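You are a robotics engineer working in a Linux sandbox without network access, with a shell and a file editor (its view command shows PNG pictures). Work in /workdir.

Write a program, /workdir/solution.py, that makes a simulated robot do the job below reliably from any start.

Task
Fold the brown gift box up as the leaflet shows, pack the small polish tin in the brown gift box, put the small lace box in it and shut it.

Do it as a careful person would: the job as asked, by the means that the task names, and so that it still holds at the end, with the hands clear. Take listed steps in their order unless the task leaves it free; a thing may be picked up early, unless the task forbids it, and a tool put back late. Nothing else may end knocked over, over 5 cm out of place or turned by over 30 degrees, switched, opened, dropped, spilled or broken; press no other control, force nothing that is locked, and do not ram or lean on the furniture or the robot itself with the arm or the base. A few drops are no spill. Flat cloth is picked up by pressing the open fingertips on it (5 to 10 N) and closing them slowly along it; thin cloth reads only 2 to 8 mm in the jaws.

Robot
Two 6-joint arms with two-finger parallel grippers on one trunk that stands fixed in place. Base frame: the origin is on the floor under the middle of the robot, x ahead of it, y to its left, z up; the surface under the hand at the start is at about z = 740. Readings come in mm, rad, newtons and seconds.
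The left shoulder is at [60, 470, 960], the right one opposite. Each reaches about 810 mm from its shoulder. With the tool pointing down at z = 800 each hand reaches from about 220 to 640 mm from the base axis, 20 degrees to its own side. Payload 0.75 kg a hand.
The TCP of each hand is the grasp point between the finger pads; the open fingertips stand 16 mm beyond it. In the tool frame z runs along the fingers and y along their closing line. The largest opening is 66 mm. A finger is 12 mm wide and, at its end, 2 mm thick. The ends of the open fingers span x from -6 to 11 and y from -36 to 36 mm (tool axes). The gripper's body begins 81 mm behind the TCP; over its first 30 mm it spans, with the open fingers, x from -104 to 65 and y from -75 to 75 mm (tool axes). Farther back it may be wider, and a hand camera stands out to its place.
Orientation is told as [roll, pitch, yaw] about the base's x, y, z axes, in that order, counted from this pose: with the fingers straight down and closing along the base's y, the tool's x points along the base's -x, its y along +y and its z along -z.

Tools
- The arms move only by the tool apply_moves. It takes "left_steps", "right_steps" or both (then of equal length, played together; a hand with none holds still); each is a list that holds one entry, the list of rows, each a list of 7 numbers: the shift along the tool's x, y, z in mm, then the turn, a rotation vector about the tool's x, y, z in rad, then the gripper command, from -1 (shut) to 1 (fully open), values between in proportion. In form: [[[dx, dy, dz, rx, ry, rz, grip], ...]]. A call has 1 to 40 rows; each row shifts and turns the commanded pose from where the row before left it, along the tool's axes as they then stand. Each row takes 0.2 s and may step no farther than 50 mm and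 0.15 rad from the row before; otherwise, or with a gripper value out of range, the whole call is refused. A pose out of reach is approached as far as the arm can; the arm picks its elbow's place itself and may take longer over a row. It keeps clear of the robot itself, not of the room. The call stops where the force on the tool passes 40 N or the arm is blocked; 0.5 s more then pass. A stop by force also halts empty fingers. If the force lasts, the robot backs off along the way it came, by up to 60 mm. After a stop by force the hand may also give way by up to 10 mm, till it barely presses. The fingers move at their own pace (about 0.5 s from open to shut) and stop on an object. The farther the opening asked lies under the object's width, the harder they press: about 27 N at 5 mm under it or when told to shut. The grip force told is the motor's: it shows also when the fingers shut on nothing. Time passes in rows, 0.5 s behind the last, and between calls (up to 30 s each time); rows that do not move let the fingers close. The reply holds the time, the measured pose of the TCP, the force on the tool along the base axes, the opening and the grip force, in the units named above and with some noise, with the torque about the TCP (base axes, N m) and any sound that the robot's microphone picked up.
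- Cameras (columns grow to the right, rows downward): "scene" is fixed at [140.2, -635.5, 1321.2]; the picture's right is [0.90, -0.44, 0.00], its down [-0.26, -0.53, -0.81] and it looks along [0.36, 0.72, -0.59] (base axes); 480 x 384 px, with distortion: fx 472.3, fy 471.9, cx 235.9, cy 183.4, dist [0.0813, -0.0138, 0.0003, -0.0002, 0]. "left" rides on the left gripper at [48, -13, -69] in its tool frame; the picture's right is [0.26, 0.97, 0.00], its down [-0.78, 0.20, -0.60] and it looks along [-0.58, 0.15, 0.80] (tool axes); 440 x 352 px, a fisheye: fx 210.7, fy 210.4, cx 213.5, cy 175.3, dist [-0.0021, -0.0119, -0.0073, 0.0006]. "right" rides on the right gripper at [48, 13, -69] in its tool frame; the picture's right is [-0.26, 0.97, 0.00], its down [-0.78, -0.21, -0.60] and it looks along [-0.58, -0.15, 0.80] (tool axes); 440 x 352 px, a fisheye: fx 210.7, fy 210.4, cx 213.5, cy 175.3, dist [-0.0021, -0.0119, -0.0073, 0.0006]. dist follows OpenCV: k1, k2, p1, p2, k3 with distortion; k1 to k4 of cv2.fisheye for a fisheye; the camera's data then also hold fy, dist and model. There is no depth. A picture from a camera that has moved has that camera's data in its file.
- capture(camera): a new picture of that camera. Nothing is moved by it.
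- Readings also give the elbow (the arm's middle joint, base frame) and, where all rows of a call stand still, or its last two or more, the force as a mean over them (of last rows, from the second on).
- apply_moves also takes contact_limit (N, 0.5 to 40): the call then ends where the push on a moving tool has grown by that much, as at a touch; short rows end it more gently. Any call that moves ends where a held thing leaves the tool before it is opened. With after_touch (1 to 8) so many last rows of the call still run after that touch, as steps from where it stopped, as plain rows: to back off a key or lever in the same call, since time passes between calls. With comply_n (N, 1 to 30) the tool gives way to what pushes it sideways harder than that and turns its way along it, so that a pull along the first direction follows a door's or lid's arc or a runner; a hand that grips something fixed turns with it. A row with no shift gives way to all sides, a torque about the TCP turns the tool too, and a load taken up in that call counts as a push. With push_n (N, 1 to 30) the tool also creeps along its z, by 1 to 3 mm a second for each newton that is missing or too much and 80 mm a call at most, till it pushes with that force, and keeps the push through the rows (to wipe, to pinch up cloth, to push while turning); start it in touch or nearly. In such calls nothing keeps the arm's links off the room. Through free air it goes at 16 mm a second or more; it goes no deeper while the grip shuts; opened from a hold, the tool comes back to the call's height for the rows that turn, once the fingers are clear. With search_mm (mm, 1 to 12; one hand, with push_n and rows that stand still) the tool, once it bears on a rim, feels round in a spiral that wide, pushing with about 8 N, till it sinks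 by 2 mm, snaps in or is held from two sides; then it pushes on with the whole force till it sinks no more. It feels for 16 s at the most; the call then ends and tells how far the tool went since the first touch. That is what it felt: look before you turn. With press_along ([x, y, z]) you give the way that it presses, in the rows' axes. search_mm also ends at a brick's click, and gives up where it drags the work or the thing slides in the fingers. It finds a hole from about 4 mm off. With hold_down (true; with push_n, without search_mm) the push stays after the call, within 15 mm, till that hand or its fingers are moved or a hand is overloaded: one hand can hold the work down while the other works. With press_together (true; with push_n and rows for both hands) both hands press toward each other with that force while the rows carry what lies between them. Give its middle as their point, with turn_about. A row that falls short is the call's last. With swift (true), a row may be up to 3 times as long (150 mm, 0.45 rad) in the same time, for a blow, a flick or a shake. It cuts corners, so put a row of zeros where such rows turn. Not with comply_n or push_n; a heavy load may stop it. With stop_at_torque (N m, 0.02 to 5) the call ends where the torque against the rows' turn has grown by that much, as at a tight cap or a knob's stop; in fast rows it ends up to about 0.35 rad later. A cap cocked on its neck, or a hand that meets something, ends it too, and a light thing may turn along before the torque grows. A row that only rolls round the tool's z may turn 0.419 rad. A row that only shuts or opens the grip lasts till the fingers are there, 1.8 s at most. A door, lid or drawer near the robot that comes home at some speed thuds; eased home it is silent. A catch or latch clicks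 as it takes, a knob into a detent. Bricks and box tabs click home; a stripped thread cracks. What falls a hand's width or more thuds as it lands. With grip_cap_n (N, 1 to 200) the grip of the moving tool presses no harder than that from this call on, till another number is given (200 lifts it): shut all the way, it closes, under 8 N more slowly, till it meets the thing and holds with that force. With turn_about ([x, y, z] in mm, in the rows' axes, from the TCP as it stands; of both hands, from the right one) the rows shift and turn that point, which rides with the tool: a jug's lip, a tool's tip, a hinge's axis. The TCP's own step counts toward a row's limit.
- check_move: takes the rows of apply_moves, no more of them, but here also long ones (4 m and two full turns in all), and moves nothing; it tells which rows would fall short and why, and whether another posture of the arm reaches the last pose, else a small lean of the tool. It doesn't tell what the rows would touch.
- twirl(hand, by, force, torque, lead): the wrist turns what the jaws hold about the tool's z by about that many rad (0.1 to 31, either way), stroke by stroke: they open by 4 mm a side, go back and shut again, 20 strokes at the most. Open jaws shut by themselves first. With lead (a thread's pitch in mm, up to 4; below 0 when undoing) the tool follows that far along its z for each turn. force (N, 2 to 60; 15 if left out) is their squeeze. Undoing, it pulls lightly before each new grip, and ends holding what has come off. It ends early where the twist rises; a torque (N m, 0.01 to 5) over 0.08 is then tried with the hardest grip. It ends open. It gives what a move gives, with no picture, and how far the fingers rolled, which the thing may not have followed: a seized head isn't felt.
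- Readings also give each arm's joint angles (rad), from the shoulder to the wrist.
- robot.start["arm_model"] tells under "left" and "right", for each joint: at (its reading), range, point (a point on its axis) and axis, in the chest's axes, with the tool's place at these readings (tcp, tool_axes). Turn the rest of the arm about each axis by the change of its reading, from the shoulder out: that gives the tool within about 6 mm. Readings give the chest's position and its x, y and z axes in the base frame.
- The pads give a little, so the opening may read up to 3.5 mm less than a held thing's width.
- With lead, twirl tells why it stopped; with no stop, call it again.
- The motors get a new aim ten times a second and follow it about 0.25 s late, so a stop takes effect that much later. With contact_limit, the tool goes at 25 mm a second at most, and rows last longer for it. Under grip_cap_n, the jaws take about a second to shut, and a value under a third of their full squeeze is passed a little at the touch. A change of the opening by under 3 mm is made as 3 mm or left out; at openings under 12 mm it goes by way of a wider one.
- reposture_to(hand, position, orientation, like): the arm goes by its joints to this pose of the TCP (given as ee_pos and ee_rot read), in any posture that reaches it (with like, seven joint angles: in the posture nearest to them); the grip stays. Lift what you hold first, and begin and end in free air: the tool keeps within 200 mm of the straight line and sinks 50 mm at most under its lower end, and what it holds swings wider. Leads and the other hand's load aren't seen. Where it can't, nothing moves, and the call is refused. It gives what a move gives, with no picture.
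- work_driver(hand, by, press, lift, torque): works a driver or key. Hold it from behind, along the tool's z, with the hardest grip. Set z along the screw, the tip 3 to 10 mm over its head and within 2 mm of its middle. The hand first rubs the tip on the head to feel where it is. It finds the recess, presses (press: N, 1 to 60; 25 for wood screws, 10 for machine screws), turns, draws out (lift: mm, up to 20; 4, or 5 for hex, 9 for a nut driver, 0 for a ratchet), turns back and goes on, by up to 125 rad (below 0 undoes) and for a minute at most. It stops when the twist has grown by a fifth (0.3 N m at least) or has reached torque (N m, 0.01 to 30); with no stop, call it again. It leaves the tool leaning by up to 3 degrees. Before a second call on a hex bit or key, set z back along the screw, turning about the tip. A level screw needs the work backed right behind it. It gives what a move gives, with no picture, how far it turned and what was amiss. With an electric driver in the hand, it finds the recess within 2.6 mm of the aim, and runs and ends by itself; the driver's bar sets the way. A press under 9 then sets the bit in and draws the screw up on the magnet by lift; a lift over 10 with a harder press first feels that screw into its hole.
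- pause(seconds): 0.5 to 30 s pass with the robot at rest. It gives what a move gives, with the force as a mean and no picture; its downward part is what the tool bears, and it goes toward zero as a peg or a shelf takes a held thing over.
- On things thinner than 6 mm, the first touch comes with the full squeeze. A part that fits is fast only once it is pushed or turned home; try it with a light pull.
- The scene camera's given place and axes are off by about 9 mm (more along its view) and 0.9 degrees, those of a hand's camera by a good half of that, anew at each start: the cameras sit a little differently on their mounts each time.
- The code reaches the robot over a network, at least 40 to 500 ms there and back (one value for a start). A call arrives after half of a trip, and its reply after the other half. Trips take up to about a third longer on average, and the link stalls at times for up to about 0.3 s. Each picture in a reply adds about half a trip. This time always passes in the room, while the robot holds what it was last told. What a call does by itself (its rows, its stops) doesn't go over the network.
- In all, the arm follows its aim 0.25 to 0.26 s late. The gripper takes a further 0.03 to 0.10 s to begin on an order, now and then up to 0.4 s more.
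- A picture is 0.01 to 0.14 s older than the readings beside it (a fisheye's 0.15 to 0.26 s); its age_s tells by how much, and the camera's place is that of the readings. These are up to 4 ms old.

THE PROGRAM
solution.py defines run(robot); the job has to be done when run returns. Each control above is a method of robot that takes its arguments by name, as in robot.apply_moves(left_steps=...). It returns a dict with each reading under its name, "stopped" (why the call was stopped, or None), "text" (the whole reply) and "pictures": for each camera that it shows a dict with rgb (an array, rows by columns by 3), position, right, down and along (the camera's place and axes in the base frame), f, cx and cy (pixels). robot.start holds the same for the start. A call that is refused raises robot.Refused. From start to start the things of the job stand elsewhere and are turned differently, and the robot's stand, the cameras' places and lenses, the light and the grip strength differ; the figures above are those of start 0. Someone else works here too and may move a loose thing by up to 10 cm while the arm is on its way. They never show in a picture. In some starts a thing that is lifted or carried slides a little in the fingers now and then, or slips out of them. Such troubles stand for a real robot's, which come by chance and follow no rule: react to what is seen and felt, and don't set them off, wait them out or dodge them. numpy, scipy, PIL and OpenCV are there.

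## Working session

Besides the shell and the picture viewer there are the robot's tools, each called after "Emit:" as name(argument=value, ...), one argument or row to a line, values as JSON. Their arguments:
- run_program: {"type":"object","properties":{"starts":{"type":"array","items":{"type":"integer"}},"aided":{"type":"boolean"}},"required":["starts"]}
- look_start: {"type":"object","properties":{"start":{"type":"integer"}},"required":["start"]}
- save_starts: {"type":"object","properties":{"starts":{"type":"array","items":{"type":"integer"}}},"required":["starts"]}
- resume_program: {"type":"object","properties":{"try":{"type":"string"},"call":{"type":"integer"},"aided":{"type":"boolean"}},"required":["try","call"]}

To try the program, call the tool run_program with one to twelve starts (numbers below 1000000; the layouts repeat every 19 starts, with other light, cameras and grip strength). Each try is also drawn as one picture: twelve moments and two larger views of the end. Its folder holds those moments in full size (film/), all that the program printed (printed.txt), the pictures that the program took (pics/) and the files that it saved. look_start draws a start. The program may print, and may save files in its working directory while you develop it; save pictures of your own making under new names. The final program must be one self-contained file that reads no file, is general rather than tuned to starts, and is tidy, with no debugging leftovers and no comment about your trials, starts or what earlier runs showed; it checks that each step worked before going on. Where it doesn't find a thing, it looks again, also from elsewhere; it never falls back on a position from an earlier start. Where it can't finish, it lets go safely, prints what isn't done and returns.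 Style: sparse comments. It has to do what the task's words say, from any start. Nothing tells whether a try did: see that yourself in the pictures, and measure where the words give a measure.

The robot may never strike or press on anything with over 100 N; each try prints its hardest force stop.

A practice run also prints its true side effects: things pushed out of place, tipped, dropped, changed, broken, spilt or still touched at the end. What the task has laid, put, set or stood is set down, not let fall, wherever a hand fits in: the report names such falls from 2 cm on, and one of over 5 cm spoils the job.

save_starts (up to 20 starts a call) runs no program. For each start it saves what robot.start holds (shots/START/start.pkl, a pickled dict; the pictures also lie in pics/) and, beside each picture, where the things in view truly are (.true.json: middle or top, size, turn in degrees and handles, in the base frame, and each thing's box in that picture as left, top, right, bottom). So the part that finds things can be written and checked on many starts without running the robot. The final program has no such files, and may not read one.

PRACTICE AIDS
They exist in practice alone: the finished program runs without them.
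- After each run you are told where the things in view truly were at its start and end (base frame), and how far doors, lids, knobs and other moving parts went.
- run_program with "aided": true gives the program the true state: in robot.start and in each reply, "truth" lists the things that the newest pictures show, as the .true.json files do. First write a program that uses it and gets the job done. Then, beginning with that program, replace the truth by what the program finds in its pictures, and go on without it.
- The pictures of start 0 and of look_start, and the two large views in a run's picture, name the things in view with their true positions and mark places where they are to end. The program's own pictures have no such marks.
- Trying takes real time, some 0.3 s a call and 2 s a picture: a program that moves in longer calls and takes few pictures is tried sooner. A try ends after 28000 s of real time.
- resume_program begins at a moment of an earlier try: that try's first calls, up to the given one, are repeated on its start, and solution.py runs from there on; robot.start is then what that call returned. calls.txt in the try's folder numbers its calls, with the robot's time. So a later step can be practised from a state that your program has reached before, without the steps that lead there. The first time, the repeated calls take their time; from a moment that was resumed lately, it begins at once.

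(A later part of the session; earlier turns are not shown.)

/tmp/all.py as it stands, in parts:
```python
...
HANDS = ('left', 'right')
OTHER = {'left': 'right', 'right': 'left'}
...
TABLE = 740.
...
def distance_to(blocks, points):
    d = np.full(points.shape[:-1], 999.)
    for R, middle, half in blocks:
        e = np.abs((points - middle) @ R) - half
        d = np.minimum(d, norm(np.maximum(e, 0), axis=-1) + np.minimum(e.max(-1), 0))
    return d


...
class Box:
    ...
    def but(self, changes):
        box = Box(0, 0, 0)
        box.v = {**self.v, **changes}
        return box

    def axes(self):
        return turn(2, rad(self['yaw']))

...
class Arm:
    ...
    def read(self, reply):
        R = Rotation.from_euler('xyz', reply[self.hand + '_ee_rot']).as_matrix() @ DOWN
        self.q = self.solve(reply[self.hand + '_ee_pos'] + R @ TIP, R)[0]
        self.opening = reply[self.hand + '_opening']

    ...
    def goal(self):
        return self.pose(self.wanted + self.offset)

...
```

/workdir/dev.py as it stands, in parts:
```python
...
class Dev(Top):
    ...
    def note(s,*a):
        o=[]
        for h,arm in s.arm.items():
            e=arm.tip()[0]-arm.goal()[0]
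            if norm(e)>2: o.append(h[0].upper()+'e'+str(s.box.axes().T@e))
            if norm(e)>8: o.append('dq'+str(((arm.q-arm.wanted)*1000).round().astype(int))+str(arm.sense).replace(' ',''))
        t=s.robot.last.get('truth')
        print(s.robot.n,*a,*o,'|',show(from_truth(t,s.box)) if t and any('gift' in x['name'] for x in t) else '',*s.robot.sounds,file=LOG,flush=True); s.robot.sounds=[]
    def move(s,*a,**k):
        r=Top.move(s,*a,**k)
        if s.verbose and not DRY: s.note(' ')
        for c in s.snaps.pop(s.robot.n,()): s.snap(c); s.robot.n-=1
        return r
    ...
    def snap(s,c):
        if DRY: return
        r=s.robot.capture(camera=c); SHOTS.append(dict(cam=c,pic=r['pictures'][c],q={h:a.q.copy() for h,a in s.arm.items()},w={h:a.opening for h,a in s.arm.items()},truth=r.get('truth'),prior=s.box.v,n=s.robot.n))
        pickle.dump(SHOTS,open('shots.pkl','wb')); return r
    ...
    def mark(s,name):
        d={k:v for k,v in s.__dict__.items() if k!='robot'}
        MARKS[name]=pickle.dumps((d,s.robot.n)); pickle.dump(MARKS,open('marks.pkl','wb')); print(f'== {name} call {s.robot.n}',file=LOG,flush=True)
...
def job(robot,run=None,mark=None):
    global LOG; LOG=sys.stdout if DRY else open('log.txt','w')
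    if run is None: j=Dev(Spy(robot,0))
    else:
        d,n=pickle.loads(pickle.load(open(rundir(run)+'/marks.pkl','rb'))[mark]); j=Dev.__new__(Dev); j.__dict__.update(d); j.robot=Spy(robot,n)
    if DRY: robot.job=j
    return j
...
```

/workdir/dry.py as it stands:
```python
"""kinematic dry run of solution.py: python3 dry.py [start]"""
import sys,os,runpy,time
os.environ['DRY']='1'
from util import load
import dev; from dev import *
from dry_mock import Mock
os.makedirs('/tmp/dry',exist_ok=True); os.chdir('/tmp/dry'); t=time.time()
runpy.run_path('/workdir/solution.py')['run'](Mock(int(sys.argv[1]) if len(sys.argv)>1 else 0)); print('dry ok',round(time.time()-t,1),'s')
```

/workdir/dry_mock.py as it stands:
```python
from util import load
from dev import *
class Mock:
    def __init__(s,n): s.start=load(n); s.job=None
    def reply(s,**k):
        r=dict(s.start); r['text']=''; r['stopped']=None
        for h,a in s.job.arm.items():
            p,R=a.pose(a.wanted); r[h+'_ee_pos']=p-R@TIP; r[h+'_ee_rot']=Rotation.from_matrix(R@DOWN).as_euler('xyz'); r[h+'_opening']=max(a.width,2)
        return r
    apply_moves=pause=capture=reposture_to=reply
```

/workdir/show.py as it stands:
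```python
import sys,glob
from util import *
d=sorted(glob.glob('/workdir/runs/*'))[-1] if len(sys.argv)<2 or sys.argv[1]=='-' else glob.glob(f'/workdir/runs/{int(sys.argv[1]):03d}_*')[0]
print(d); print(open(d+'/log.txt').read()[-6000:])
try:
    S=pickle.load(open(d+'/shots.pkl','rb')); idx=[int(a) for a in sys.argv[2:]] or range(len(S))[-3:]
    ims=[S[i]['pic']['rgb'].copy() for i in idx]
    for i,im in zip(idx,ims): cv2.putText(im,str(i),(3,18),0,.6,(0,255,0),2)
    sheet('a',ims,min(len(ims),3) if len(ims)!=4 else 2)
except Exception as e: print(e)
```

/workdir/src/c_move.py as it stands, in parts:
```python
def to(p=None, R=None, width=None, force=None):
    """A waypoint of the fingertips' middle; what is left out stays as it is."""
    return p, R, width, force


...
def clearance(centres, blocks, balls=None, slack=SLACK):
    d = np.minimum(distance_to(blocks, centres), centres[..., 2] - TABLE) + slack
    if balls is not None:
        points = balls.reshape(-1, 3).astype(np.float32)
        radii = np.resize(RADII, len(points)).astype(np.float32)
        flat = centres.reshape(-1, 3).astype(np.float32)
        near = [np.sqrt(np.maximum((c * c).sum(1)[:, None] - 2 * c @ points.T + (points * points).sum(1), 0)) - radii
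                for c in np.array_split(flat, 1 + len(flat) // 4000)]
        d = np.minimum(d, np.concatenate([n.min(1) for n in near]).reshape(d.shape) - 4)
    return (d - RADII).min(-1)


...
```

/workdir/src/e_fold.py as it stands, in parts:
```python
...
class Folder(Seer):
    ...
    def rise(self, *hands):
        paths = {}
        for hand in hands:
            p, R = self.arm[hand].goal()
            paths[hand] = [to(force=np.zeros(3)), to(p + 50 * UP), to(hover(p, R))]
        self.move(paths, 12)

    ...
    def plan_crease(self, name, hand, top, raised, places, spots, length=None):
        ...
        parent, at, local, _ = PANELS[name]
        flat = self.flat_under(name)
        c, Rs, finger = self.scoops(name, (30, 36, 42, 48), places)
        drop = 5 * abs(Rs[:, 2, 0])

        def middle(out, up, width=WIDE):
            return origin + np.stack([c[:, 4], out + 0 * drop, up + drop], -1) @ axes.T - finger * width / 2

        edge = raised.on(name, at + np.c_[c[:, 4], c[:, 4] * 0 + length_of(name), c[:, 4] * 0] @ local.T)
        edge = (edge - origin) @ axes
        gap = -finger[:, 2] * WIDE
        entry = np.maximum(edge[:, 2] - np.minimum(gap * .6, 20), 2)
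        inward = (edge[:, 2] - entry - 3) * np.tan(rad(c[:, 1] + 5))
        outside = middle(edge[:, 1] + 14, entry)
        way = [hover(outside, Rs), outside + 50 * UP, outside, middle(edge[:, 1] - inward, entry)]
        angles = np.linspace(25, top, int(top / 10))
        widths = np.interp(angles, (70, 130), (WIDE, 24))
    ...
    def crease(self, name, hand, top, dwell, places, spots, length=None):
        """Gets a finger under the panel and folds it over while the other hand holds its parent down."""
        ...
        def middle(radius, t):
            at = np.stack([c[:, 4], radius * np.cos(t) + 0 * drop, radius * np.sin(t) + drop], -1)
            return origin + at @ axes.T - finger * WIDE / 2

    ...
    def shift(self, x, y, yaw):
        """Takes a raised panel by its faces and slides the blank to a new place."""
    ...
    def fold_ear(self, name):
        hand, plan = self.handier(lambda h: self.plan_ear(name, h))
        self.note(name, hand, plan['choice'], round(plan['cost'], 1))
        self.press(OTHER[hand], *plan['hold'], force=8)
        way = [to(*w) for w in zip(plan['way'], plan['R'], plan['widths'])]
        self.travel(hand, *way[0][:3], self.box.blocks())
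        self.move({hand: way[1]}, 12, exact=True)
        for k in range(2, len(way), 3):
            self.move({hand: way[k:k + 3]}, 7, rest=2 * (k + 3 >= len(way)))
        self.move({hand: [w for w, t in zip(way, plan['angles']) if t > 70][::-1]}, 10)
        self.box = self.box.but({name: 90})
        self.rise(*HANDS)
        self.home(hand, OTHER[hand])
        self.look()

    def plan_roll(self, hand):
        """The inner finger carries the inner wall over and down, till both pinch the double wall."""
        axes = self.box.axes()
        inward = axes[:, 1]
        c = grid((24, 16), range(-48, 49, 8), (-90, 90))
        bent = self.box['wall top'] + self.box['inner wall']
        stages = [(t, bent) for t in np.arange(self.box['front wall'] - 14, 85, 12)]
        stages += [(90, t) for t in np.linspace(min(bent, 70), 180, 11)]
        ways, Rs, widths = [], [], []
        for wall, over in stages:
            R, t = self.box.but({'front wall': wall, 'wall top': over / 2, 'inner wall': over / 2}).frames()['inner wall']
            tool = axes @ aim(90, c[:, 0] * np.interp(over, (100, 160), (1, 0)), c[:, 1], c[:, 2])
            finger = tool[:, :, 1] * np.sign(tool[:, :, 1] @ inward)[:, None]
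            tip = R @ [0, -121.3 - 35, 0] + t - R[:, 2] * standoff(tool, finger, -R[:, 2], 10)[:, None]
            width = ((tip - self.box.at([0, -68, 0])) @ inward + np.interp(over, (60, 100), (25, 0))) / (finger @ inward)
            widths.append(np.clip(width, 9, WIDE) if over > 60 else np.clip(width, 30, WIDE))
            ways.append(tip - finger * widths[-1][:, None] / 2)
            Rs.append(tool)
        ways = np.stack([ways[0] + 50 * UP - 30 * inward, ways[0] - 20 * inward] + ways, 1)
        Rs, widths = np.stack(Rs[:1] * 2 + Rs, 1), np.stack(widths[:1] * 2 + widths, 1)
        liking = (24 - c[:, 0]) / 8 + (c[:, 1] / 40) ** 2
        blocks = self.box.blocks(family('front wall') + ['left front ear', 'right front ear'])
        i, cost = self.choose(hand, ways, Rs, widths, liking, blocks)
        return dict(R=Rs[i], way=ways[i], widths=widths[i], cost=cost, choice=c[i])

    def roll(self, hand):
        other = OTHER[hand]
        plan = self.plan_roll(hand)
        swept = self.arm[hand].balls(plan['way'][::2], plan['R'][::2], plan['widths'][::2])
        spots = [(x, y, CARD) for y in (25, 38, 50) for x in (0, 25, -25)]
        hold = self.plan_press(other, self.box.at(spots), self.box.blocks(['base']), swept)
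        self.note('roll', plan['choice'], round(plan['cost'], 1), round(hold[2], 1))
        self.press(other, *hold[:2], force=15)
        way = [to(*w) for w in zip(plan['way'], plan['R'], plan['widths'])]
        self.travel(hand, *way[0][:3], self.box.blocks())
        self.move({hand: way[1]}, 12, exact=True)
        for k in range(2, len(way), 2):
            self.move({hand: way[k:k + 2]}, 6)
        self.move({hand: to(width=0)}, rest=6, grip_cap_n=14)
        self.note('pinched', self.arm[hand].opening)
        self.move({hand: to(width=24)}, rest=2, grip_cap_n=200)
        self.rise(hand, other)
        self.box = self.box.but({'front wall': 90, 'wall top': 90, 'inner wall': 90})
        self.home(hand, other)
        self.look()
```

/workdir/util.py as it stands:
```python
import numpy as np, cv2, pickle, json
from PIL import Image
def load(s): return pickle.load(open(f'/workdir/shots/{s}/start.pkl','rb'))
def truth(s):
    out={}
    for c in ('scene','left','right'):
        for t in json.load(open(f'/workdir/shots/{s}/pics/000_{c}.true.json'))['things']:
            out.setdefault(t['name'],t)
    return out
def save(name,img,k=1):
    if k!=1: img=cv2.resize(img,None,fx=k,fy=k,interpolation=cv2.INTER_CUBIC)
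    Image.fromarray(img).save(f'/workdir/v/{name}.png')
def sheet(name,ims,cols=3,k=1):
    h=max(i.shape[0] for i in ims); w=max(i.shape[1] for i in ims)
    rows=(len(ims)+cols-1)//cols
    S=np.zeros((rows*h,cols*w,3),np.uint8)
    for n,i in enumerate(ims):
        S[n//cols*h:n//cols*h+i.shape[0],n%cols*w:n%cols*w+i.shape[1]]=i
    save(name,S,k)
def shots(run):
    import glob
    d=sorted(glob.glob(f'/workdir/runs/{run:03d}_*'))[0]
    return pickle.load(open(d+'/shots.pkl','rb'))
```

```bash
cd /workdir && python3 show.py - | cut -c1-190 | tail -62
```

```text
35 left side [  0.  42. -24. -90.   0.] 1.9 [-20.  -30.    4.9] Le[ 2.6  0.  -0.9] | x=424.2 y=-17.1 yaw=135.6 rock=10 bw=-2 lid=12 lf=6
49 top Le[ 5.   0.1 -1.8] Re[-1.5  1.9  1.4] | x=417.1 y=-11.2 yaw=135.4 lid=16 lf=6 ls=134
57 look#2 x=416.6 y=-11.1 yaw=135.4 lid=16 lf=6 ls=80
== far call 57
61 look#3 x=416.5 y=-11.5 yaw=135.3 rock=10 bw=-2 lid=12 lf=6 ls=80
61 right side [  0.  48.  16. -90.  30.] 1.6 [20.  52.   4.1] Re[-0.7  2.6 -0.5] | x=416.5 y=-11.5 yaw=135.3 rock=10 bw=-2 lid=12 lf=6 ls=80
74 top Re[-2.7  3.3 -1.5] | x=420.2 y=-20.1 yaw=133.0 lid=16 lf=6 rs=134 ls=73
82 look#5 x=419.6 y=-19.6 yaw=132.7 lid=16 lf=6 rs=80 ls=73
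== near call 82
82 right front ear left [  0. -16. -90.] 0.5 Re[-0.4  0.1  2.3] | x=419.6 y=-19.6 yaw=132.7 lid=16 lf=6 rs=80 ls=73
84   Le[-0.9 -0.6  3.9] Re[1.  1.6 0.9] | x=419.7 y=-19.6 yaw=132.7 lid=16 lf=6 rs=80 ls=73
85   Le[-0.8 -0.7  4.5] Re[ 0.7  2.9 -0.8] | x=419.7 y=-19.7 yaw=132.7 lid=16 lf=6 rs=80 ls=73
87   Re[ 0.6  3.1 -0.8] | x=419.5 y=-19.8 yaw=132.7 lid=16 lf=6 rs=80 ls=73
88   Le[ 1.4 -1.5 -0.3] Re[ 0.6  3.3 -0.8] | x=419.6 y=-20.1 yaw=132.7 lid=16 lf=6 rs=84 rfe=8 ls=73
89   Le[ 0.9 -3.7  0.6] Re[ 0.6  3.4 -0.8] | x=419.6 y=-20.1 yaw=132.6 lid=16 lf=6 rs=84 rfe=53 ls=73
90   Le[ 0.9 -3.7  0.2] Re[ 0.6  3.6 -0.8] | x=419.3 y=-20.1 yaw=132.7 lid=16 lf=6 rs=79 rfe=100 ls=73
91   Le[ 0.  -3.4  1.8] Re[ 0.4  3.6 -0.7] | x=419.1 y=-20.3 yaw=132.7 lid=16 lf=6 rs=83 rfe=147 ls=73
92   Le[ 0.1 -2.2  0.8] Re[ 0.3  3.8 -0.7] | x=419.0 y=-20.3 yaw=132.8 lid=16 lf=6 rs=91 rfe=170 ls=73
93   Re[ 0.3  3.8 -0.7] | x=418.9 y=-20.5 yaw=132.7 lid=16 lf=6 rs=78 rfe=93 ls=73
94   Re[-0.2  0.4  2.4] | x=419.0 y=-20.3 yaw=132.8 lid=16 lf=6 rs=78 rfe=93 ls=73
98 look#7 x=419.0 y=-20.4 yaw=132.8 lid=16 lf=6 rs=78 rfe=93 ls=73
== right front call 98
98 left back ear right [ 0. -8. 90.] 1.0 Le[ 1.7 -1.7  0.5] | x=419.0 y=-20.4 yaw=132.8 lid=16 lf=6 rs=78 rfe=93 ls=73
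100   Re[-0.7  2.1  0.7] | x=419.0 y=-20.3 yaw=132.8 lid=16 lf=6 rs=78 rfe=93 ls=73
101   Le[ 2.5 -1.4 -1.4] Re[-0.6  2.3  0.8] | x=419.0 y=-20.2 yaw=132.8 lid=16 lf=6 rs=78 rfe=93 ls=73
103   Le[ 2.7 -1.3 -1.4] | x=418.9 y=-20.1 yaw=132.7 lid=16 lf=6 rs=78 rfe=93 ls=73
104   Le[ 2.8 -1.3 -1.4] Re[-0.9  0.8  3. ] | x=418.9 y=-19.9 yaw=132.7 lid=16 lf=6 rs=78 rfe=93 ls=88 lbe=8
105   Le[ 3.4 -1.4 -1.5] Re[-2.5  2.2  1.4] | x=418.3 y=-19.7 yaw=132.6 lid=16 lf=6 rs=78 rfe=93 ls=93 lbe=44
106   Le[ 3.5 -1.4 -1.5] | x=418.0 y=-19.3 yaw=132.4 lid=16 lf=6 rs=78 rfe=93 ls=88 lbe=99
107   Le[ 3.6 -1.5 -1.5] Re[-0.3  2.2 -0.8] | x=418.0 y=-19.3 yaw=132.3 lid=16 lf=6 rs=78 rfe=93 ls=80 lbe=145
108   Le[ 3.6 -1.5 -1.5] | x=418.1 y=-19.2 yaw=132.3 lid=16 lf=6 rs=78 rfe=93 ls=90 lbe=169
109   Le[ 3.6 -1.5 -1.4] | x=418.1 y=-19.2 yaw=132.4 lid=16 lf=6 rs=78 rfe=93 ls=76 lbe=90
110   | x=418.3 y=-19.7 yaw=132.3 lid=16 lf=6 rs=78 rfe=93 ls=76 lbe=90
114 look#9 x=418.3 y=-19.9 yaw=132.3 lid=16 lf=6 rs=78 rfe=93 ls=76 lbe=90
== left back call 114
114 shift left right side 0.1 Re[-1.3  1.   1.3] | x=418.3 y=-19.9 yaw=132.3 lid=16 lf=6 rs=78 rfe=93 ls=76 lbe=90
123 look#11 x=418.7 y=15.7 yaw=196.9 lid=16 lf=6 rs=80 rfe=93 ls=76 lbe=90
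== B call 123
123 left front ear left [ 0. 24. 90.] 0.7 | x=418.7 y=15.7 yaw=196.9 lid=16 lf=6 rs=80 rfe=93 ls=76 lbe=90
141 look#13 x=418.5 y=16.5 yaw=197.0 lid=16 lf=6 rs=80 rfe=93 ls=77 lfe=89 lbe=90
== left front call 141
141 right back ear right [  0.   0. -90.] 1.2 Re[ 0.5 -0.3  2.5] | x=418.5 y=16.5 yaw=197.0 lid=16 lf=6 rs=80 rfe=93 ls=77 lfe=89 lbe=90
159 look#15 x=412.4 y=15.8 yaw=194.4 lid=16 lf=6 rs=76 rfe=93 rbe=69 ls=77 lfe=89 lbe=90
== right back call 159
163 look#16 x=412.5 y=15.8 yaw=194.4 rock=10 bw=-2 lid=12 lf=6 rs=76 rfe=93 rbe=69 ls=77 lfe=89 lbe=89
163 front wall [  0.  48.   0. -90.   0.] 1.2 [30.   0.   4.1] | x=412.5 y=15.8 yaw=194.4 rock=10 bw=-2 lid=12 lf=6 rs=76 rfe=93 rbe=69 ls=77 lfe=89 lbe=89
174 top Re[ 2.8  0.1 -1.4] | x=412.0 y=15.8 yaw=194.4 lid=13 lf=6 rs=76 rfe=93 rbe=69 ls=77 lfe=89 lbe=89
182 look#18 x=412.1 y=15.7 yaw=194.4 lid=14 lf=6 rs=76 rfe=93 rbe=69 ls=77 lfe=89 lbe=89
== front call 182
Traceback (most recent call last):
  File "solution.py", line 17, in run
    j.roll('left'); j.mark('roll')
    ~~~~~~^^^^^^^^
  File "/tmp/all.py", line 744, in roll
    plan = self.plan_roll(hand)
  File "/tmp/all.py", line 739, in plan_roll
    i, cost = self.choose(hand, ways, Rs, widths, liking, blocks)
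              ~~~~~~~~~~~^^^^^^^^^^^^^^^^^^^^^^^^^^^^^^^^^^^^^^^^
  File "/tmp/all.py", line 374, in choose
    raise Trouble(f'no clear pose for the {hand} hand')
dev.Trouble: no clear pose for the left hand
```

```bash
cd /workdir
sed -i 's/c\[:, 4\] \* 0 + length_of(name), c/c[:, 4] * 0 + length, c/' src/e_fold.py
cat > solution.py <<'E'
import sys; sys.path.insert(0,'/workdir')
from dev import *
BASE=lambda s:[(s*x,y) for x in(40,20,0) for y in(0,30,-30,52,-52)]
@guarded
def run(robot):
    j=job(robot,27,'left front'); j.verbose=True
    for e in ('right back',): j.fold_ear(e+' ear'); j.mark(e); assert j.box[e+' ear']>60
    j.crease('front wall','left',92,2,(0,-20,20),[(x,y) for y in(-20,0,20,40) for x in(0,30,-30)],length=101); j.mark('front')
    j.roll('left'); j.mark('roll')
E
python3 dry.py | grep -v '^[0-9]* *| *$' | grep -v -e '^==' -e top
```

```text
141 right back ear right [  0.   0. -90.] 1.2 Re[ 0.5 -0.3  2.5] | 
158 front wall [  0.  42.   0. -90.  20.] 1.0 [30.   0.   4.1] | 
174 roll [ 24.  -8. -90.] 0.1 1.3 | 
188 pinched 2 | 
dry ok 2.3 s
```

Emit:
resume_program(
  try="027_start0",
  call=141,
  aided=true,
)

```text
start 0: the program ran to its end; ended at 516 s after 63 calls; force stops 0; side effects: none; picture: runs/028_start0/film.png
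truly, at the start (base frame, mm): brown gift box middle [395.0, 29.0, 741.0], turned 175.0 degrees; small polish tin middle [316.0, 283.0, 749.0], turned -86.0 degrees; brown gift box inside top [395.0, 28.0, 743.0], turned 175.0 degrees; small lace box middle [538.0, 285.0, 749.0], turned -131.0 degrees; shoe cream jar middle [378.0, 455.0, 766.0], turned -85.0 degrees; shoe cream jar middle [463.0, 455.0, 766.0], turned -100.0 degrees; brown gift box right back ear middle [277.0, -50.0, 741.0], turned to 0.0 degrees (shut 90.0, open 0.0); brown gift box right side middle [285.0, 40.0, 741.0], turned to 0.0 degrees (shut 90.0, open 0.0); shoe cream jar middle [548.0, 455.0, 766.0], turned -70.0 degrees; brown gift box back wall middle [387.0, -61.0, 741.0], turned to -0.0 degrees (shut 90.0, open 0.0); brown gift box right lid wing middle [279.0, -140.0, 741.0], turned to 0.0 degrees (shut 90.0, open 0.0); foot rest middle [403.0, 540.0, 753.0], turned 0.0 degrees; brown gift box lid middle [379.0, -146.0, 741.0], turned to -0.0 degrees (shut 90.0, open 0.0); brown gift box right front ear middle [293.0, 132.0, 741.0], turned to -0.0 degrees (shut 90.0, open 0.0); brown gift box inner wall middle [408.0, 174.0, 741.0], turned to -0.0 degrees (shut 90.0, open 0.0); thumb nut middle [528.0, 540.0, 747.0], turned 0.0 degrees
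truly, at the end (base frame, mm): brown gift box middle [424.0, -8.0, 742.0], turned -165.0 degrees; small polish tin middle [316.0, 283.0, 749.0], turned -86.0 degrees; brown gift box inside top [424.0, -10.0, 743.0], turned -165.0 degrees; small lace box middle [538.0, 285.0, 749.0], turned -131.0 degrees; brown gift box inner wall middle [401.0, 74.0, 810.0], turned to 7.6 degrees (shut 90.0, open 0.0); brown gift box wall top middle [399.0, 82.0, 784.0], turned to 46.5 degrees (shut 90.0, open 0.0); brown gift box right front ear middle [348.0, 35.0, 770.0], turned to 93.0 degrees (shut 90.0, open 0.0); brown gift box right lid wing middle [375.0, -205.0, 759.0], turned to 0.1 degrees (shut 90.0, open 0.0); brown gift box right back ear middle [379.0, -87.0, 770.0], turned to 89.6 degrees (shut 90.0, open 0.0); brown gift box front wall middle [402.0, 69.0, 761.0], turned to 55.0 degrees (shut 90.0, open 0.0); brown gift box right side middle [337.0, -33.0, 765.0], turned to 80.4 degrees (shut 90.0, open 0.0); brown gift box left front ear middle [466.0, 69.0, 770.0], turned to 89.0 degrees (shut 90.0, open 0.0); brown gift box lid middle [470.0, -176.0, 758.0], turned to 15.8 degrees (shut 90.0, open 0.0); brown gift box back wall middle [448.0, -96.0, 742.0], turned to -0.0 degrees (shut 90.0, open 0.0); brown gift box lid flap middle [491.0, -251.0, 782.0], turned to 5.5 degrees (shut 90.0, open 0.0); brown gift box left back ear middle [502.0, -53.0, 770.0], turned to 89.4 degrees (shut 90.0, open 0.0)
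truly, parts that move: brown gift box right back ear turns from 90 (shut) to 0 (open) degrees: 0 at the start, -2.5 to 170.4 on the way, 89.6 at the end; brown gift box right side turns from 90 (shut) to 0 (open) degrees: 0 at the start, 0 to 135.7 on the way, 80.4 at the end; brown gift box back wall turns from 90 (shut) to 0 (open) degrees: -0 at the start, -1.8 to 3.5 on the way, -0 at the end; brown gift box right lid wing turns from 90 (shut) to 0 (open) degrees: 0 at the start, 0 to 0.1 on the way, 0.1 at the end; brown gift box lid turns from 90 (shut) to 0 (open) degrees: -0 at the start, -0 to 21 on the way, 15.8 at the end; brown gift box right front ear turns from 90 (shut) to 0 (open) degrees: -0 at the start, -2.6 to 170.1 on the way, 93 at the end; brown gift box inner wall turns from 90 (shut) to 0 (open) degrees: -0 at the start, -0 to 21.5 on the way, 7.6 at the end; brown gift box lid flap turns from 90 (shut) to 0 (open) degrees: 5.5 at the start, 5.5 to 5.5 on the way, 5.5 at the end
```

```bash
cd /workdir && python3 show.py - | cut -c1-190 | sed 's/ lf=[56]//; s/ rfe=93//; s/ lfe=89//; s/ lbe=\(89\|90\)//' | tail -48
```

```text
144   Le[ 0.7 -1.6 -1.3] Re[1.9 0.5 2.7] | x=418.5 y=16.5 yaw=197.0 lid=16 rs=80 ls=77
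147   Le[ 0.8 -1.6 -1.2] | x=418.6 y=16.6 yaw=197.0 lid=16 rs=80 ls=77
148   Le[ 0.8 -1.6 -1.2] Re[ 3.3  1.1 -1.6] | x=418.6 y=16.6 yaw=197.0 lid=16 rs=85 rbe=5 ls=77
149   Le[ 0.6 -1.7 -1.3] Re[ 2.4  0.4 -3. ] | x=418.6 y=16.6 yaw=197.0 lid=16 rs=92 rbe=50 ls=77
150   Le[ 0.7 -1.7 -1.3] Re[ 2.2  0.8 -2. ] | x=418.6 y=16.6 yaw=197.0 lid=16 rs=87 rbe=101 ls=77
151   Le[ 0.7 -1.8 -1.2] Re[ 2.5  0.3 -1. ] | x=418.6 y=16.5 yaw=197.0 lid=16 rs=77 rbe=147 ls=77
152   Le[ 0.7 -1.8 -1.2] Re[ 2.6  0.7 -2.1] | x=418.8 y=16.6 yaw=197.0 lid=16 rs=83 rbe=170 ls=77
153   Le[ 0.7 -1.9 -1.2] Re[-0.1 -1.   2.1] | x=418.7 y=16.6 yaw=197.0 lid=16 rs=76 rbe=90 ls=77
154   Re[ 1.3 -1.6 -0. ] | x=418.9 y=16.4 yaw=197.1 lid=16 rs=76 rbe=90 ls=77
158 look#1 x=418.9 y=16.5 yaw=197.2 lid=16 rs=76 rbe=90 ls=77
== right back call 158
160   | x=419.0 y=16.4 yaw=197.0 lid=16 rs=76 rbe=90 ls=77
161   Le[ 1.  -1.5  1.4] Re[ 0.7  2.  -0.9] | x=419.2 y=16.0 yaw=197.0 rock=10 bw=-2 lid=11 rs=76 rbe=90 ls=77
162 look#2 x=419.2 y=16.0 yaw=197.0 rock=10 bw=-2 lid=11 rs=76 rbe=90 ls=77
162 front wall [  0.  42.   0. -90.  20.] 1.0 [30.  -0.   4.1] Le[ 1.  -1.5  1.4] Re[ 0.7  2.  -0.9] | x=419.2 y=16.0 yaw=197.0 rock=10 bw=-2 lid=11 rs=76 rbe=90 ls=77 lbe
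166   Re[ 0.8  1.9 -0.8] | x=419.2 y=16.1 yaw=197.0 rock=10 bw=-2 lid=11 rs=75 rbe=90 ls=78
167   Le[-1.1 -1.8  0. ] Re[ 0.8  2.  -0.8] | x=419.1 y=16.1 yaw=197.1 rock=10 bw=-2 lid=12 rs=77 rbe=90 ls=78
168   Re[ 0.3 -2.3  1.3] | x=419.2 y=15.5 yaw=196.9 rock=10 bw=-2 lid=14 rs=77 rbe=90 ls=77
170   Re[ 3.6 -2.2 -1.8] | x=419.6 y=14.7 yaw=196.8 z=2 rock=10 bw=-2 lid=14 rs=76 rbe=90 ls=77
171   Re[ 4.  -0.1 -1.5] | x=421.0 y=11.1 yaw=196.1 fw=17 wt=8 iw=7 lid=15 rs=76 rbe=90 ls=77
172   Re[ 4.2  0.1 -1.6] | x=420.8 y=11.1 yaw=196.0 fw=34 wt=8 iw=7 lid=15 rs=76 rbe=90 ls=77
173   Re[ 4.3  0.3 -1.6] | x=420.8 y=10.9 yaw=196.0 fw=58 wt=8 iw=7 lid=15 rs=76 rbe=90 ls=77
174   Re[ 4.3  0.3 -1.6] | x=420.9 y=10.8 yaw=196.0 fw=82 wt=8 iw=7 lid=15 rs=76 rbe=90 ls=77
174 top Re[ 4.3  0.3 -1.6] | x=420.9 y=10.8 yaw=196.0 fw=82 wt=8 iw=7 lid=15 rs=76 rbe=90 ls=77
176   Re[ 4.4  0.2 -1.4] | x=420.6 y=10.2 yaw=195.9 fw=44 lid=15 rs=76 rbe=90 ls=77
177   Re[ 4.5  0.3 -1.4] | x=420.6 y=10.2 yaw=196.0 fw=44 lid=15 rs=76 rbe=90 ls=77
178   | x=420.8 y=11.2 yaw=195.9 fw=44 lid=15 rs=76 rbe=90 ls=77
182 look#4 x=420.9 y=11.2 yaw=195.9 fw=44 lid=15 rs=76 rbe=90 ls=77
== front call 182
182 roll [ 24.  -8. -90.] 0.1 1.2 Re[-1.   0.1  2.1] | x=420.9 y=11.2 yaw=195.9 fw=44 lid=15 rs=76 rbe=90 ls=77
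184   | x=420.7 y=11.2 yaw=195.9 fw=44 iw=1 lid=15 rs=76 rbe=90 ls=77
185   Re[ 2.4 -0.9 -1.9] | x=420.7 y=11.1 yaw=195.8 fw=44 iw=1 lid=15 rs=76 rbe=90 ls=77
189   Re[ 2.7 -0.5 -1.9] | x=420.4 y=10.7 yaw=195.8 fw=44 lid=15 rs=76 rbe=90 ls=77
190   Re[ 2.6 -0.2 -1.8] | x=420.4 y=10.3 yaw=195.9 fw=44 lid=15 rs=76 rbe=90 ls=77
191   Re[ 2.7 -0.  -1.8] | x=420.4 y=10.2 yaw=195.9 fw=65 wt=2 iw=2 lid=15 rs=76 rbe=90 ls=77
192   Le[-0.1 -2.6 -2. ] Re[ 2.7  0.1 -1.8] | x=420.5 y=10.1 yaw=195.8 fw=86 wt=4 iw=3 lid=15 rs=76 rbe=90 ls=77
193   Le[-0.6 -2.1  1.6] Re[ 2.8  0.3 -1.8] | x=420.5 y=10.0 yaw=195.8 fw=95 wt=12 iw=10 lid=15 rs=76 rfe=111 rbe=90 ls=77 lfe=112
194   Le[-0.4  0.9  4.7] Re[ 2.9  0.2 -1.7] | x=420.4 y=9.9 yaw=195.8 fw=96 wt=39 iw=13 lid=15 rs=75 rfe=122 rbe=90 ls=75 lfe=121
195   Le[-1.5  2.4 16.1] dq[ -3 -33   6  10   5 -18][001100] Re[ 2.7  1.  -2.1] | x=420.7 y=9.2 yaw=195.7 fw=97 wt=51 iw=17 lid=15 rs=75 rfe=127 rbe=90 ls=76 lfe=123
196   Le[-1.4 13.5 32.9] dq[  4 -57  -5  18  -1 -12][001100] Re[ 2.5  1.3 -2.1] | x=421.2 y=9.1 yaw=195.6 fw=97 wt=51 iw=22 lid=15 rs=76 rfe=128 rbe=90 ls=77 lfe=125
197   Le[-1.5 16.7 38.7] dq[  7 -68  -9  14   0   3][110011] Re[ 2.6  1.2 -2. ] | x=421.0 y=9.0 yaw=195.5 fw=87 wt=72 iw=17 lid=15 rs=82 rfe=122 rbe=90 ls=82 lfe=119
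198   Le[-1.6 14.7 37.6] dq[  7 -71   2  10  -5   3][110011] Re[ 2.6  1.2 -2. ] | x=421.0 y=9.1 yaw=195.6 fw=89 wt=74 iw=14 lid=15 rs=84 rfe=124 rbe=90 ls=84 lfe=121
198 pinched 0.0 Le[-1.6 14.7 37.6] dq[  7 -71   2  10  -5   3][110011] Re[ 2.6  1.2 -2. ] | x=421.0 y=9.1 yaw=195.6 fw=89 wt=74 iw=14 lid=15 rs=84 rfe=124 rbe=90 ls=84 lfe=121
199   Le[-1.8 14.2 37.5] dq[  6 -71   3   9  -5   3][110011] Re[ 2.7  1.2 -2. ] | x=420.9 y=9.0 yaw=195.6 fw=78 wt=84 iw=14 lid=15 rs=85 rfe=117 rbe=90 ls=85 lfe=114
200   Le[3.6 0.9 1.6] | x=423.9 y=-8.5 yaw=195.5 fw=55 wt=46 iw=8 lid=16 rs=80 rbe=90 ls=80
204 look#6 x=424.0 y=-8.5 yaw=195.5 fw=55 wt=46 iw=8 lid=16 rs=80 rbe=90 ls=81
== roll call 204
```

```bash
cd /workdir
python3 - <<'E'
s=open('src/e_fold.py').read()
s=s.replace("""self.box['front wall'] - 14, 85, 12)]
        stages += [(90, t)""","""self.box['front wall'] - 14, 82, 12)]
        stages += [(np.interp(t, (80, 130), (85, 90)), t)""")
s=s.replace("R @ [0, -121.3 - 35, 0]","R @ [0, -121.3 - 37, 0]").replace("np.interp(over, (60, 100), (25, 0))","np.interp(over, (60, 100, 150), (25, 7, 0))")
open('src/e_fold.py','w').write(s)
E
cat > solution.py <<'E'
import sys; sys.path.insert(0,'/workdir')
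from dev import *
BASE=lambda s:[(s*x,y) for x in(40,20,0) for y in(0,30,-30,52,-52)]
@guarded
def run(robot):
    j=job(robot,26,'drag')
    j.crease('left side','right',165,10,(0,-30,30,50),BASE(-1)); j.mark('far')
    j.crease('right side','left',165,10,(0,-30,30,-50),BASE(1)); j.mark('near')
    assert j.box['left side']%360>70 and j.box['right side']>70
    for e in ('right front','left back'): j.fold_ear(e+' ear'); j.mark(e); assert j.box[e+' ear']>60
    j.shift(425,15,197); j.mark('B')
    for e in ('left front','right back'): j.fold_ear(e+' ear'); j.mark(e); assert j.box[e+' ear']>60
    j.crease('front wall','left',92,2,(0,-20,20),[(x,y) for y in(-20,0,20,40) for x in(0,30,-30)],length=101); j.mark('front')
    j.verbose=True
    j.roll('left'); j.mark('roll')
E
python3 dry.py | grep -v '^[0-9]* *| *$' | grep -v -e '^==' -e top | tail -4
```

```text
141 front wall [  0.  42.   0. -90.  20.] 0.9 [30.  -0.   4.1] | 
157 roll [ 24.  -8. -90.] 0.1 1.7 | 
171 pinched 2 | 
dry ok 5.7 s
```

Emit:
resume_program(
  try="026_start0",
  call=31,
  aided=true,
)

```text
start 0: the program ran to its end; ended at 512 s after 179 calls; force stops 0; side effects: none; picture: runs/029_start0/film.png
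truly, at the start (base frame, mm): brown gift box middle [395.0, 29.0, 741.0], turned 175.0 degrees; small polish tin middle [316.0, 283.0, 749.0], turned -86.0 degrees; brown gift box inside top [395.0, 28.0, 743.0], turned 175.0 degrees; small lace box middle [538.0, 285.0, 749.0], turned -131.0 degrees; shoe cream jar middle [378.0, 455.0, 766.0], turned -85.0 degrees; shoe cream jar middle [463.0, 455.0, 766.0], turned -100.0 degrees; brown gift box right back ear middle [277.0, -50.0, 741.0], turned to 0.0 degrees (shut 90.0, open 0.0); brown gift box right side middle [285.0, 40.0, 741.0], turned to 0.0 degrees (shut 90.0, open 0.0); shoe cream jar middle [548.0, 455.0, 766.0], turned -70.0 degrees; brown gift box back wall middle [387.0, -61.0, 741.0], turned to -0.0 degrees (shut 90.0, open 0.0); brown gift box right lid wing middle [279.0, -140.0, 741.0], turned to 0.0 degrees (shut 90.0, open 0.0); foot rest middle [403.0, 540.0, 753.0], turned 0.0 degrees; brown gift box lid middle [379.0, -146.0, 741.0], turned to -0.0 degrees (shut 90.0, open 0.0); brown gift box right front ear middle [293.0, 132.0, 741.0], turned to -0.0 degrees (shut 90.0, open 0.0); brown gift box inner wall middle [408.0, 174.0, 741.0], turned to -0.0 degrees (shut 90.0, open 0.0); thumb nut middle [528.0, 540.0, 747.0], turned 0.0 degrees
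truly, at the end (base frame, mm): brown gift box middle [422.0, 44.0, 742.0], turned -165.0 degrees; small polish tin middle [316.0, 283.0, 749.0], turned -86.0 degrees; brown gift box inside top [423.0, 42.0, 743.0], turned -165.0 degrees; small lace box middle [538.0, 285.0, 749.0], turned -131.0 degrees; brown gift box inner wall middle [403.0, 118.0, 802.0], turned to 34.6 degrees (shut 90.0, open 0.0); brown gift box wall top middle [398.0, 136.0, 783.0], turned to 52.0 degrees (shut 90.0, open 0.0); brown gift box right front ear middle [351.0, 91.0, 766.0], turned to 89.4 degrees (shut 90.0, open 0.0); brown gift box right lid wing middle [370.0, -151.0, 763.0], turned to 0.1 degrees (shut 90.0, open 0.0); brown gift box front wall middle [402.0, 123.0, 760.0], turned to 51.5 degrees (shut 90.0, open 0.0); brown gift box right side middle [339.0, 22.0, 766.0], turned to 90.0 degrees (shut 90.0, open 0.0); brown gift box left front ear middle [464.0, 120.0, 768.0], turned to 89.1 degrees (shut 90.0, open 0.0); brown gift box right back ear middle [381.0, -33.0, 766.0], turned to 89.2 degrees (shut 90.0, open 0.0); brown gift box lid flap middle [485.0, -197.0, 790.0], turned to 5.5 degrees (shut 90.0, open 0.0); brown gift box lid middle [466.0, -124.0, 762.0], turned to 19.4 degrees (shut 90.0, open 0.0); brown gift box left side middle [508.0, 66.0, 766.0], turned to 84.6 degrees (shut 90.0, open 0.0); brown gift box back wall middle [445.0, -44.0, 742.0], turned to -0.2 degrees (shut 90.0, open 0.0)
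truly, parts that move: brown gift box right back ear turns from 90 (shut) to 0 (open) degrees: 0 at the start, -56.2 to 169.5 on the way, 89.2 at the end; brown gift box right side turns from 90 (shut) to 0 (open) degrees: 0 at the start, 0 to 153.9 on the way, 90 at the end; brown gift box back wall turns from 90 (shut) to 0 (open) degrees: -0 at the start, -14.9 to 0.2 on the way, -0.2 at the end; brown gift box right lid wing turns from 90 (shut) to 0 (open) degrees: 0 at the start, 0 to 0.1 on the way, 0.1 at the end; brown gift box lid turns from 90 (shut) to 0 (open) degrees: -0 at the start, -0 to 21 on the way, 19.4 at the end; brown gift box right front ear turns from 90 (shut) to 0 (open) degrees: -0 at the start, -56.2 to 169.4 on the way, 89.4 at the end; brown gift box inner wall turns from 90 (shut) to 0 (open) degrees: -0 at the start, -0 to 67.6 on the way, 34.6 at the end; brown gift box lid flap turns from 90 (shut) to 0 (open) degrees: 5.5 at the start, 5.5 to 5.5 on the way, 5.5 at the end
```

```bash
cd /workdir && python3 show.py - | cut -c1-190 | sed 's/ lf=[56]//; s/ rbe=\(89\|90\)//; s/ lbe=\(89\|90\)//' | grep -e '^==' -e top -e look -e '^19[0-9]' -e '^20[0-9]' -e '^21' | grep -v '^==' | tail -34
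```

```text
35 look#0 x=424.2 y=-17.1 yaw=135.6 rock=10 bw=-2 lid=12
50 top Le[ 5.6 -0.7 -1.6] Re[-5.9 -2.3  8.7] dq[ 10 -17   6  -7  -1   3][100110] | x=416.7 y=-10.7 yaw=135.6 lid=15 ls=139 lfe=-10 lbe=-10
58 look#2 x=416.6 y=-10.7 yaw=135.4 lid=15 ls=84
62 look#3 x=416.1 y=-10.8 yaw=135.5 rock=10 bw=-2 lid=12 ls=84
78 top Le[-1.   1.6  9.2] dq[  3 -21   8  -5   2 -16][101100] Re[-1.8  3.9 -1.4] | x=416.7 y=-18.0 yaw=134.8 lid=15 rs=148 rfe=-30 rbe=-30 ls=84
86 look#5 x=416.7 y=-17.5 yaw=134.8 lid=15 rs=91 rfe=-30 rbe=-30 ls=84
102 look#7 x=416.0 y=-18.2 yaw=134.8 lid=16 rs=85 rfe=90 rbe=-30 ls=84
120 look#9 x=427.7 y=5.0 yaw=132.9 lid=19 rs=85 rfe=90 rbe=-30 ls=80 lbe=80
129 look#11 x=425.1 y=16.1 yaw=195.9 lid=18 rs=89 rfe=90 rbe=-30 ls=80 lbe=80
147 look#13 x=423.3 y=15.0 yaw=196.0 lid=18 rs=89 rfe=90 rbe=-30 ls=80 lfe=92 lbe=80
165 look#15 x=423.8 y=15.1 yaw=196.2 lid=18 rs=85 rfe=90 ls=80 lfe=92 lbe=80
169 look#16 x=423.8 y=14.9 yaw=196.2 rock=10 bw=-2 lid=12 rs=85 rfe=90 ls=80 lfe=92 lbe=80
180 top Re[ 3.   1.6 -1.6] | x=424.9 y=11.3 yaw=195.1 fw=84 wt=7 iw=6 lid=15 rs=85 rfe=89 ls=80 lfe=92 lbe=80
188 look#18 x=424.8 y=11.0 yaw=195.1 fw=45 lid=15 rs=85 rfe=89 ls=80 lfe=92 lbe=80
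190   Le[-4.4  1.5 -0.5] Re[-1.1  1.3 -1.3] | x=424.8 y=11.0 yaw=195.1 fw=45 lid=15 rs=85 rfe=89 ls=80 lfe=92 lbe=80
191   Le[-4.4  1.6 -0.6] Re[-0.7  0.6 -1.9] | x=424.6 y=11.0 yaw=195.1 fw=45 lid=15 rs=85 rfe=89 ls=80 lfe=92 lbe=80
195   Re[-0.3  0.9 -2. ] | x=424.2 y=10.4 yaw=195.2 fw=45 lid=15 rs=85 rfe=89 ls=80 lfe=92 lbe=80
196   Le[ 1.1 -2.3 -1.1] Re[-0.2  1.5 -1.7] | x=424.2 y=10.3 yaw=195.2 fw=45 lid=15 rs=85 rfe=89 ls=80 lfe=92 lbe=80
197   Le[-0.  -4.7 -3.6] Re[-0.1  1.6 -1.7] | x=424.2 y=10.4 yaw=195.2 fw=64 wt=2 lid=15 rs=85 rfe=89 ls=80 lfe=92 lbe=80
198   Le[ 0.3 -4.4 -3. ] Re[ 0.   1.6 -1.7] | x=424.0 y=10.1 yaw=195.1 fw=80 wt=4 iw=3 lid=15 rs=85 rfe=89 ls=80 lfe=92 lbe=80
199   Re[ 0.   1.7 -1.7] | x=424.0 y=9.9 yaw=194.9 fw=91 wt=13 iw=11 lid=15 rs=84 rfe=103 ls=80 lfe=97 lbe=80
200   Le[0.5 2.  4.1] Re[ 0.1  1.8 -1.6] | x=424.0 y=9.8 yaw=194.9 fw=92 wt=41 iw=13 lid=15 rs=84 rfe=117 ls=80 lfe=103 lbe=80
201   Le[-0.1  0.9  7.8] Re[ 0.1  1.8 -1.7] | x=424.0 y=9.9 yaw=194.9 fw=92 wt=61 iw=28 lid=15 rs=84 rfe=104 ls=84 lfe=104 lbe=80
202   Le[-1.  -0.4  3.1] Re[ 0.2  1.8 -1.6] | x=423.8 y=9.6 yaw=195.1 fw=88 wt=96 iw=42 lid=15 rs=90 rfe=90 ls=90 lfe=90 lbe=80
203   Le[-1.3  4.8  9.6] dq[  1 -17  -2   5  -3 -12][110011] Re[ 0.4  1.8 -1.8] | x=423.9 y=9.6 yaw=195.0 fw=89 wt=93 iw=67 lid=15 rs=90 rfe=90 ls=90 lfe=90 lbe=80
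204   Le[-1.2  4.8  9.6] dq[  0 -19   2   8  -7 -12][110011] Re[ 0.4  1.8 -1.8] | x=423.8 y=9.5 yaw=195.1 fw=89 wt=93 iw=68 lid=15 rs=90 rfe=90 ls=90 lfe=90 lbe=80
204 pinched 18.2 Le[-1.2  4.8  9.6] dq[  0 -19   2   8  -7 -12][110011] Re[ 0.4  1.8 -1.8] | x=423.8 y=9.5 yaw=195.1 fw=89 wt=93 iw=68 lid=15 rs=90 rfe=90 ls=90 lfe=90 lbe=80
205   Le[-0.4  5.7 10.4] dq[  1 -21   3  10  -9  -5][110011] Re[ 0.5  1.8 -1.8] | x=423.8 y=9.5 yaw=195.1 fw=88 wt=92 iw=61 lid=15 rs=90 rfe=90 ls=90 lfe=90 lbe=80
206   Le[-1.  -2.4 -2.7] | x=421.7 y=45.0 yaw=194.8 z=13 rock=24 fw=87 wt=86 iw=56 lid=19 rs=90 rfe=90 ls=89 lfe=89 lbe=80
210 look#20 x=422.5 y=43.6 yaw=194.7 fw=52 wt=52 iw=35 lid=19 rs=90 rfe=89 ls=85 lfe=89 lbe=80
```

```bash
cd /workdir
python3 - <<'E'
s=open('src/c_move.py').read()
s=s.replace("""    d = np.minimum(distance_to(blocks, centres), centres[..., 2] - TABLE) + slack
""","""    low = [middle[2] + abs(R[2]) @ half < TABLE + 9 for R, middle, half in blocks]
    d = np.minimum(distance_to(itertools.compress(blocks, low), centres), centres[..., 2] - TABLE) + slack
    d = np.minimum(d, distance_to([b for b, flat in zip(blocks, low) if not flat], centres))
""")
open('src/c_move.py','w').write(s)
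s=open('src/e_fold.py').read()
s=s.replace("""if t > 70][::-1]}, 10)
        self.box = self.box.but({name: 90})
        self.rise(*HANDS)
""","""if t > 55][::-1]}, 10)
        self.box = self.box.but({name: 90})
        self.rise(hand)
        self.rise(OTHER[hand])
""")
s=s.replace("np.linspace(min(bent, 70), 180, 11)","np.linspace(min(bent, 70), 161, 10)")
s=s.replace("R @ [0, -121.3 - 37, 0]","R @ [0, -121.3 - np.interp(over, (110, 160), (37, 42)), 0]")
s=s.replace("""        self.move({hand: to(width=0)}, rest=6, grip_cap_n=14)
        self.note('pinched', self.arm[hand].opening)
        self.move({hand: to(width=24)}, rest=2, grip_cap_n=200)
        self.rise(hand, other)
""","""        self.move({hand: to(self.arm[hand].goal()[0] - 7 * self.box.axes()[:, 1], width=0)}, 4, rest=6)
        self.note('pinched', self.arm[hand].opening)
        self.snap('scene'); self.snap(hand); self.mark('pinch')
        self.move({hand: to(width=24)}, rest=2)
        self.rise(hand)
        self.rise(other)
""")
open('src/e_fold.py','w').write(s)
E
cat > solution.py <<'E'
import sys; sys.path.insert(0,'/workdir')
from dev import *
BASE=lambda s:[(s*x,y) for x in(40,20,0) for y in(0,30,-30,52,-52)]
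@guarded
def run(robot):
    j=job(robot,29,'front')
    j.verbose=True
    j.roll('left'); j.mark('roll')
E
python3 dry.py | grep -v '^[0-9]* *| *$' | grep -v -e '^==' -e top | tail -4
```

```text
188 roll [ 24.  -8. -90.] 0.1 1.5 Le[-4.3  1.4 -0.4] | 
202 pinched 2 | 
dry ok 0.7 s
```

Emit:
resume_program(
  try="029_start0",
  call=188,
  aided=true,
)

```text
start 0: the program ran to its end; ended at 500 s after 15 calls; force stops 0; side effects: care box is still touched; care box front is still touched; care box inner is still touched; picture: runs/030_start0/film.png
truly, at the start (base frame, mm): brown gift box middle [395.0, 29.0, 741.0], turned 175.0 degrees; small polish tin middle [316.0, 283.0, 749.0], turned -86.0 degrees; brown gift box inside top [395.0, 28.0, 743.0], turned 175.0 degrees; small lace box middle [538.0, 285.0, 749.0], turned -131.0 degrees; shoe cream jar middle [378.0, 455.0, 766.0], turned -85.0 degrees; shoe cream jar middle [463.0, 455.0, 766.0], turned -100.0 degrees; brown gift box right back ear middle [277.0, -50.0, 741.0], turned to 0.0 degrees (shut 90.0, open 0.0); brown gift box right side middle [285.0, 40.0, 741.0], turned to 0.0 degrees (shut 90.0, open 0.0); shoe cream jar middle [548.0, 455.0, 766.0], turned -70.0 degrees; brown gift box back wall middle [387.0, -61.0, 741.0], turned to -0.0 degrees (shut 90.0, open 0.0); brown gift box right lid wing middle [279.0, -140.0, 741.0], turned to 0.0 degrees (shut 90.0, open 0.0); foot rest middle [403.0, 540.0, 753.0], turned 0.0 degrees; brown gift box lid middle [379.0, -146.0, 741.0], turned to -0.0 degrees (shut 90.0, open 0.0); brown gift box right front ear middle [293.0, 132.0, 741.0], turned to -0.0 degrees (shut 90.0, open 0.0); brown gift box inner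 wall middle [408.0, 174.0, 741.0], turned to -0.0 degrees (shut 90.0, open 0.0); thumb nut middle [528.0, 540.0, 747.0], turned 0.0 degrees
truly, at the end (base frame, mm): brown gift box middle [424.0, 10.0, 741.0], turned -165.0 degrees; small polish tin middle [316.0, 283.0, 749.0], turned -86.0 degrees; brown gift box inside top [424.0, 8.0, 743.0], turned -165.0 degrees; small lace box middle [538.0, 285.0, 749.0], turned -131.0 degrees; brown gift box inner wall middle [411.0, 59.0, 767.0], turned to 60.1 degrees (shut 90.0, open 0.0); brown gift box front wall middle [407.0, 74.0, 766.0], turned to 89.2 degrees (shut 90.0, open 0.0); brown gift box wall top middle [408.0, 71.0, 789.0], turned to 97.5 degrees (shut 90.0, open 0.0); brown gift box back wall middle [447.0, -78.0, 741.0], turned to 0.0 degrees (shut 90.0, open 0.0); brown gift box left front ear middle [463.0, 85.0, 765.0], turned to 90.6 degrees (shut 90.0, open 0.0); brown gift box left back ear middle [499.0, -40.0, 765.0], turned to 80.3 degrees (shut 90.0, open 0.0); brown gift box right back ear middle [383.0, -67.0, 765.0], turned to 89.6 degrees (shut 90.0, open 0.0); brown gift box right front ear middle [352.0, 56.0, 765.0], turned to 90.3 degrees (shut 90.0, open 0.0); brown gift box left side middle [507.0, 32.0, 766.0], turned to 91.3 degrees (shut 90.0, open 0.0); brown gift box right side middle [340.0, -13.0, 766.0], turned to 90.2 degrees (shut 90.0, open 0.0); brown gift box lid middle [469.0, -158.0, 758.0], turned to 15.3 degrees (shut 90.0, open 0.0); brown gift box left lid wing middle [566.0, -135.0, 759.0], turned to 0.0 degrees (shut 90.0, open 0.0)
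truly, parts that move: brown gift box right back ear turns from 90 (shut) to 0 (open) degrees: 0 at the start, -56.2 to 169.5 on the way, 89.6 at the end; brown gift box right side turns from 90 (shut) to 0 (open) degrees: 0 at the start, 0 to 153.9 on the way, 90.2 at the end; brown gift box back wall turns from 90 (shut) to 0 (open) degrees: -0 at the start, -14.9 to -0 on the way, 0 at the end; brown gift box right lid wing turns from 90 (shut) to 0 (open) degrees: 0 at the start, 0 to 0.1 on the way, 0.1 at the end; brown gift box lid turns from 90 (shut) to 0 (open) degrees: -0 at the start, -0 to 21 on the way, 15.3 at the end; brown gift box right front ear turns from 90 (shut) to 0 (open) degrees: -0 at the start, -56.2 to 169.4 on the way, 90.3 at the end; brown gift box inner wall turns from 90 (shut) to 0 (open) degrees: -0 at the start, -0 to 60.1 on the way, 60.1 at the end; brown gift box lid flap turns from 90 (shut) to 0 (open) degrees: 5.5 at the start, 5.5 to 5.5 on the way, 5.5 at the end
```

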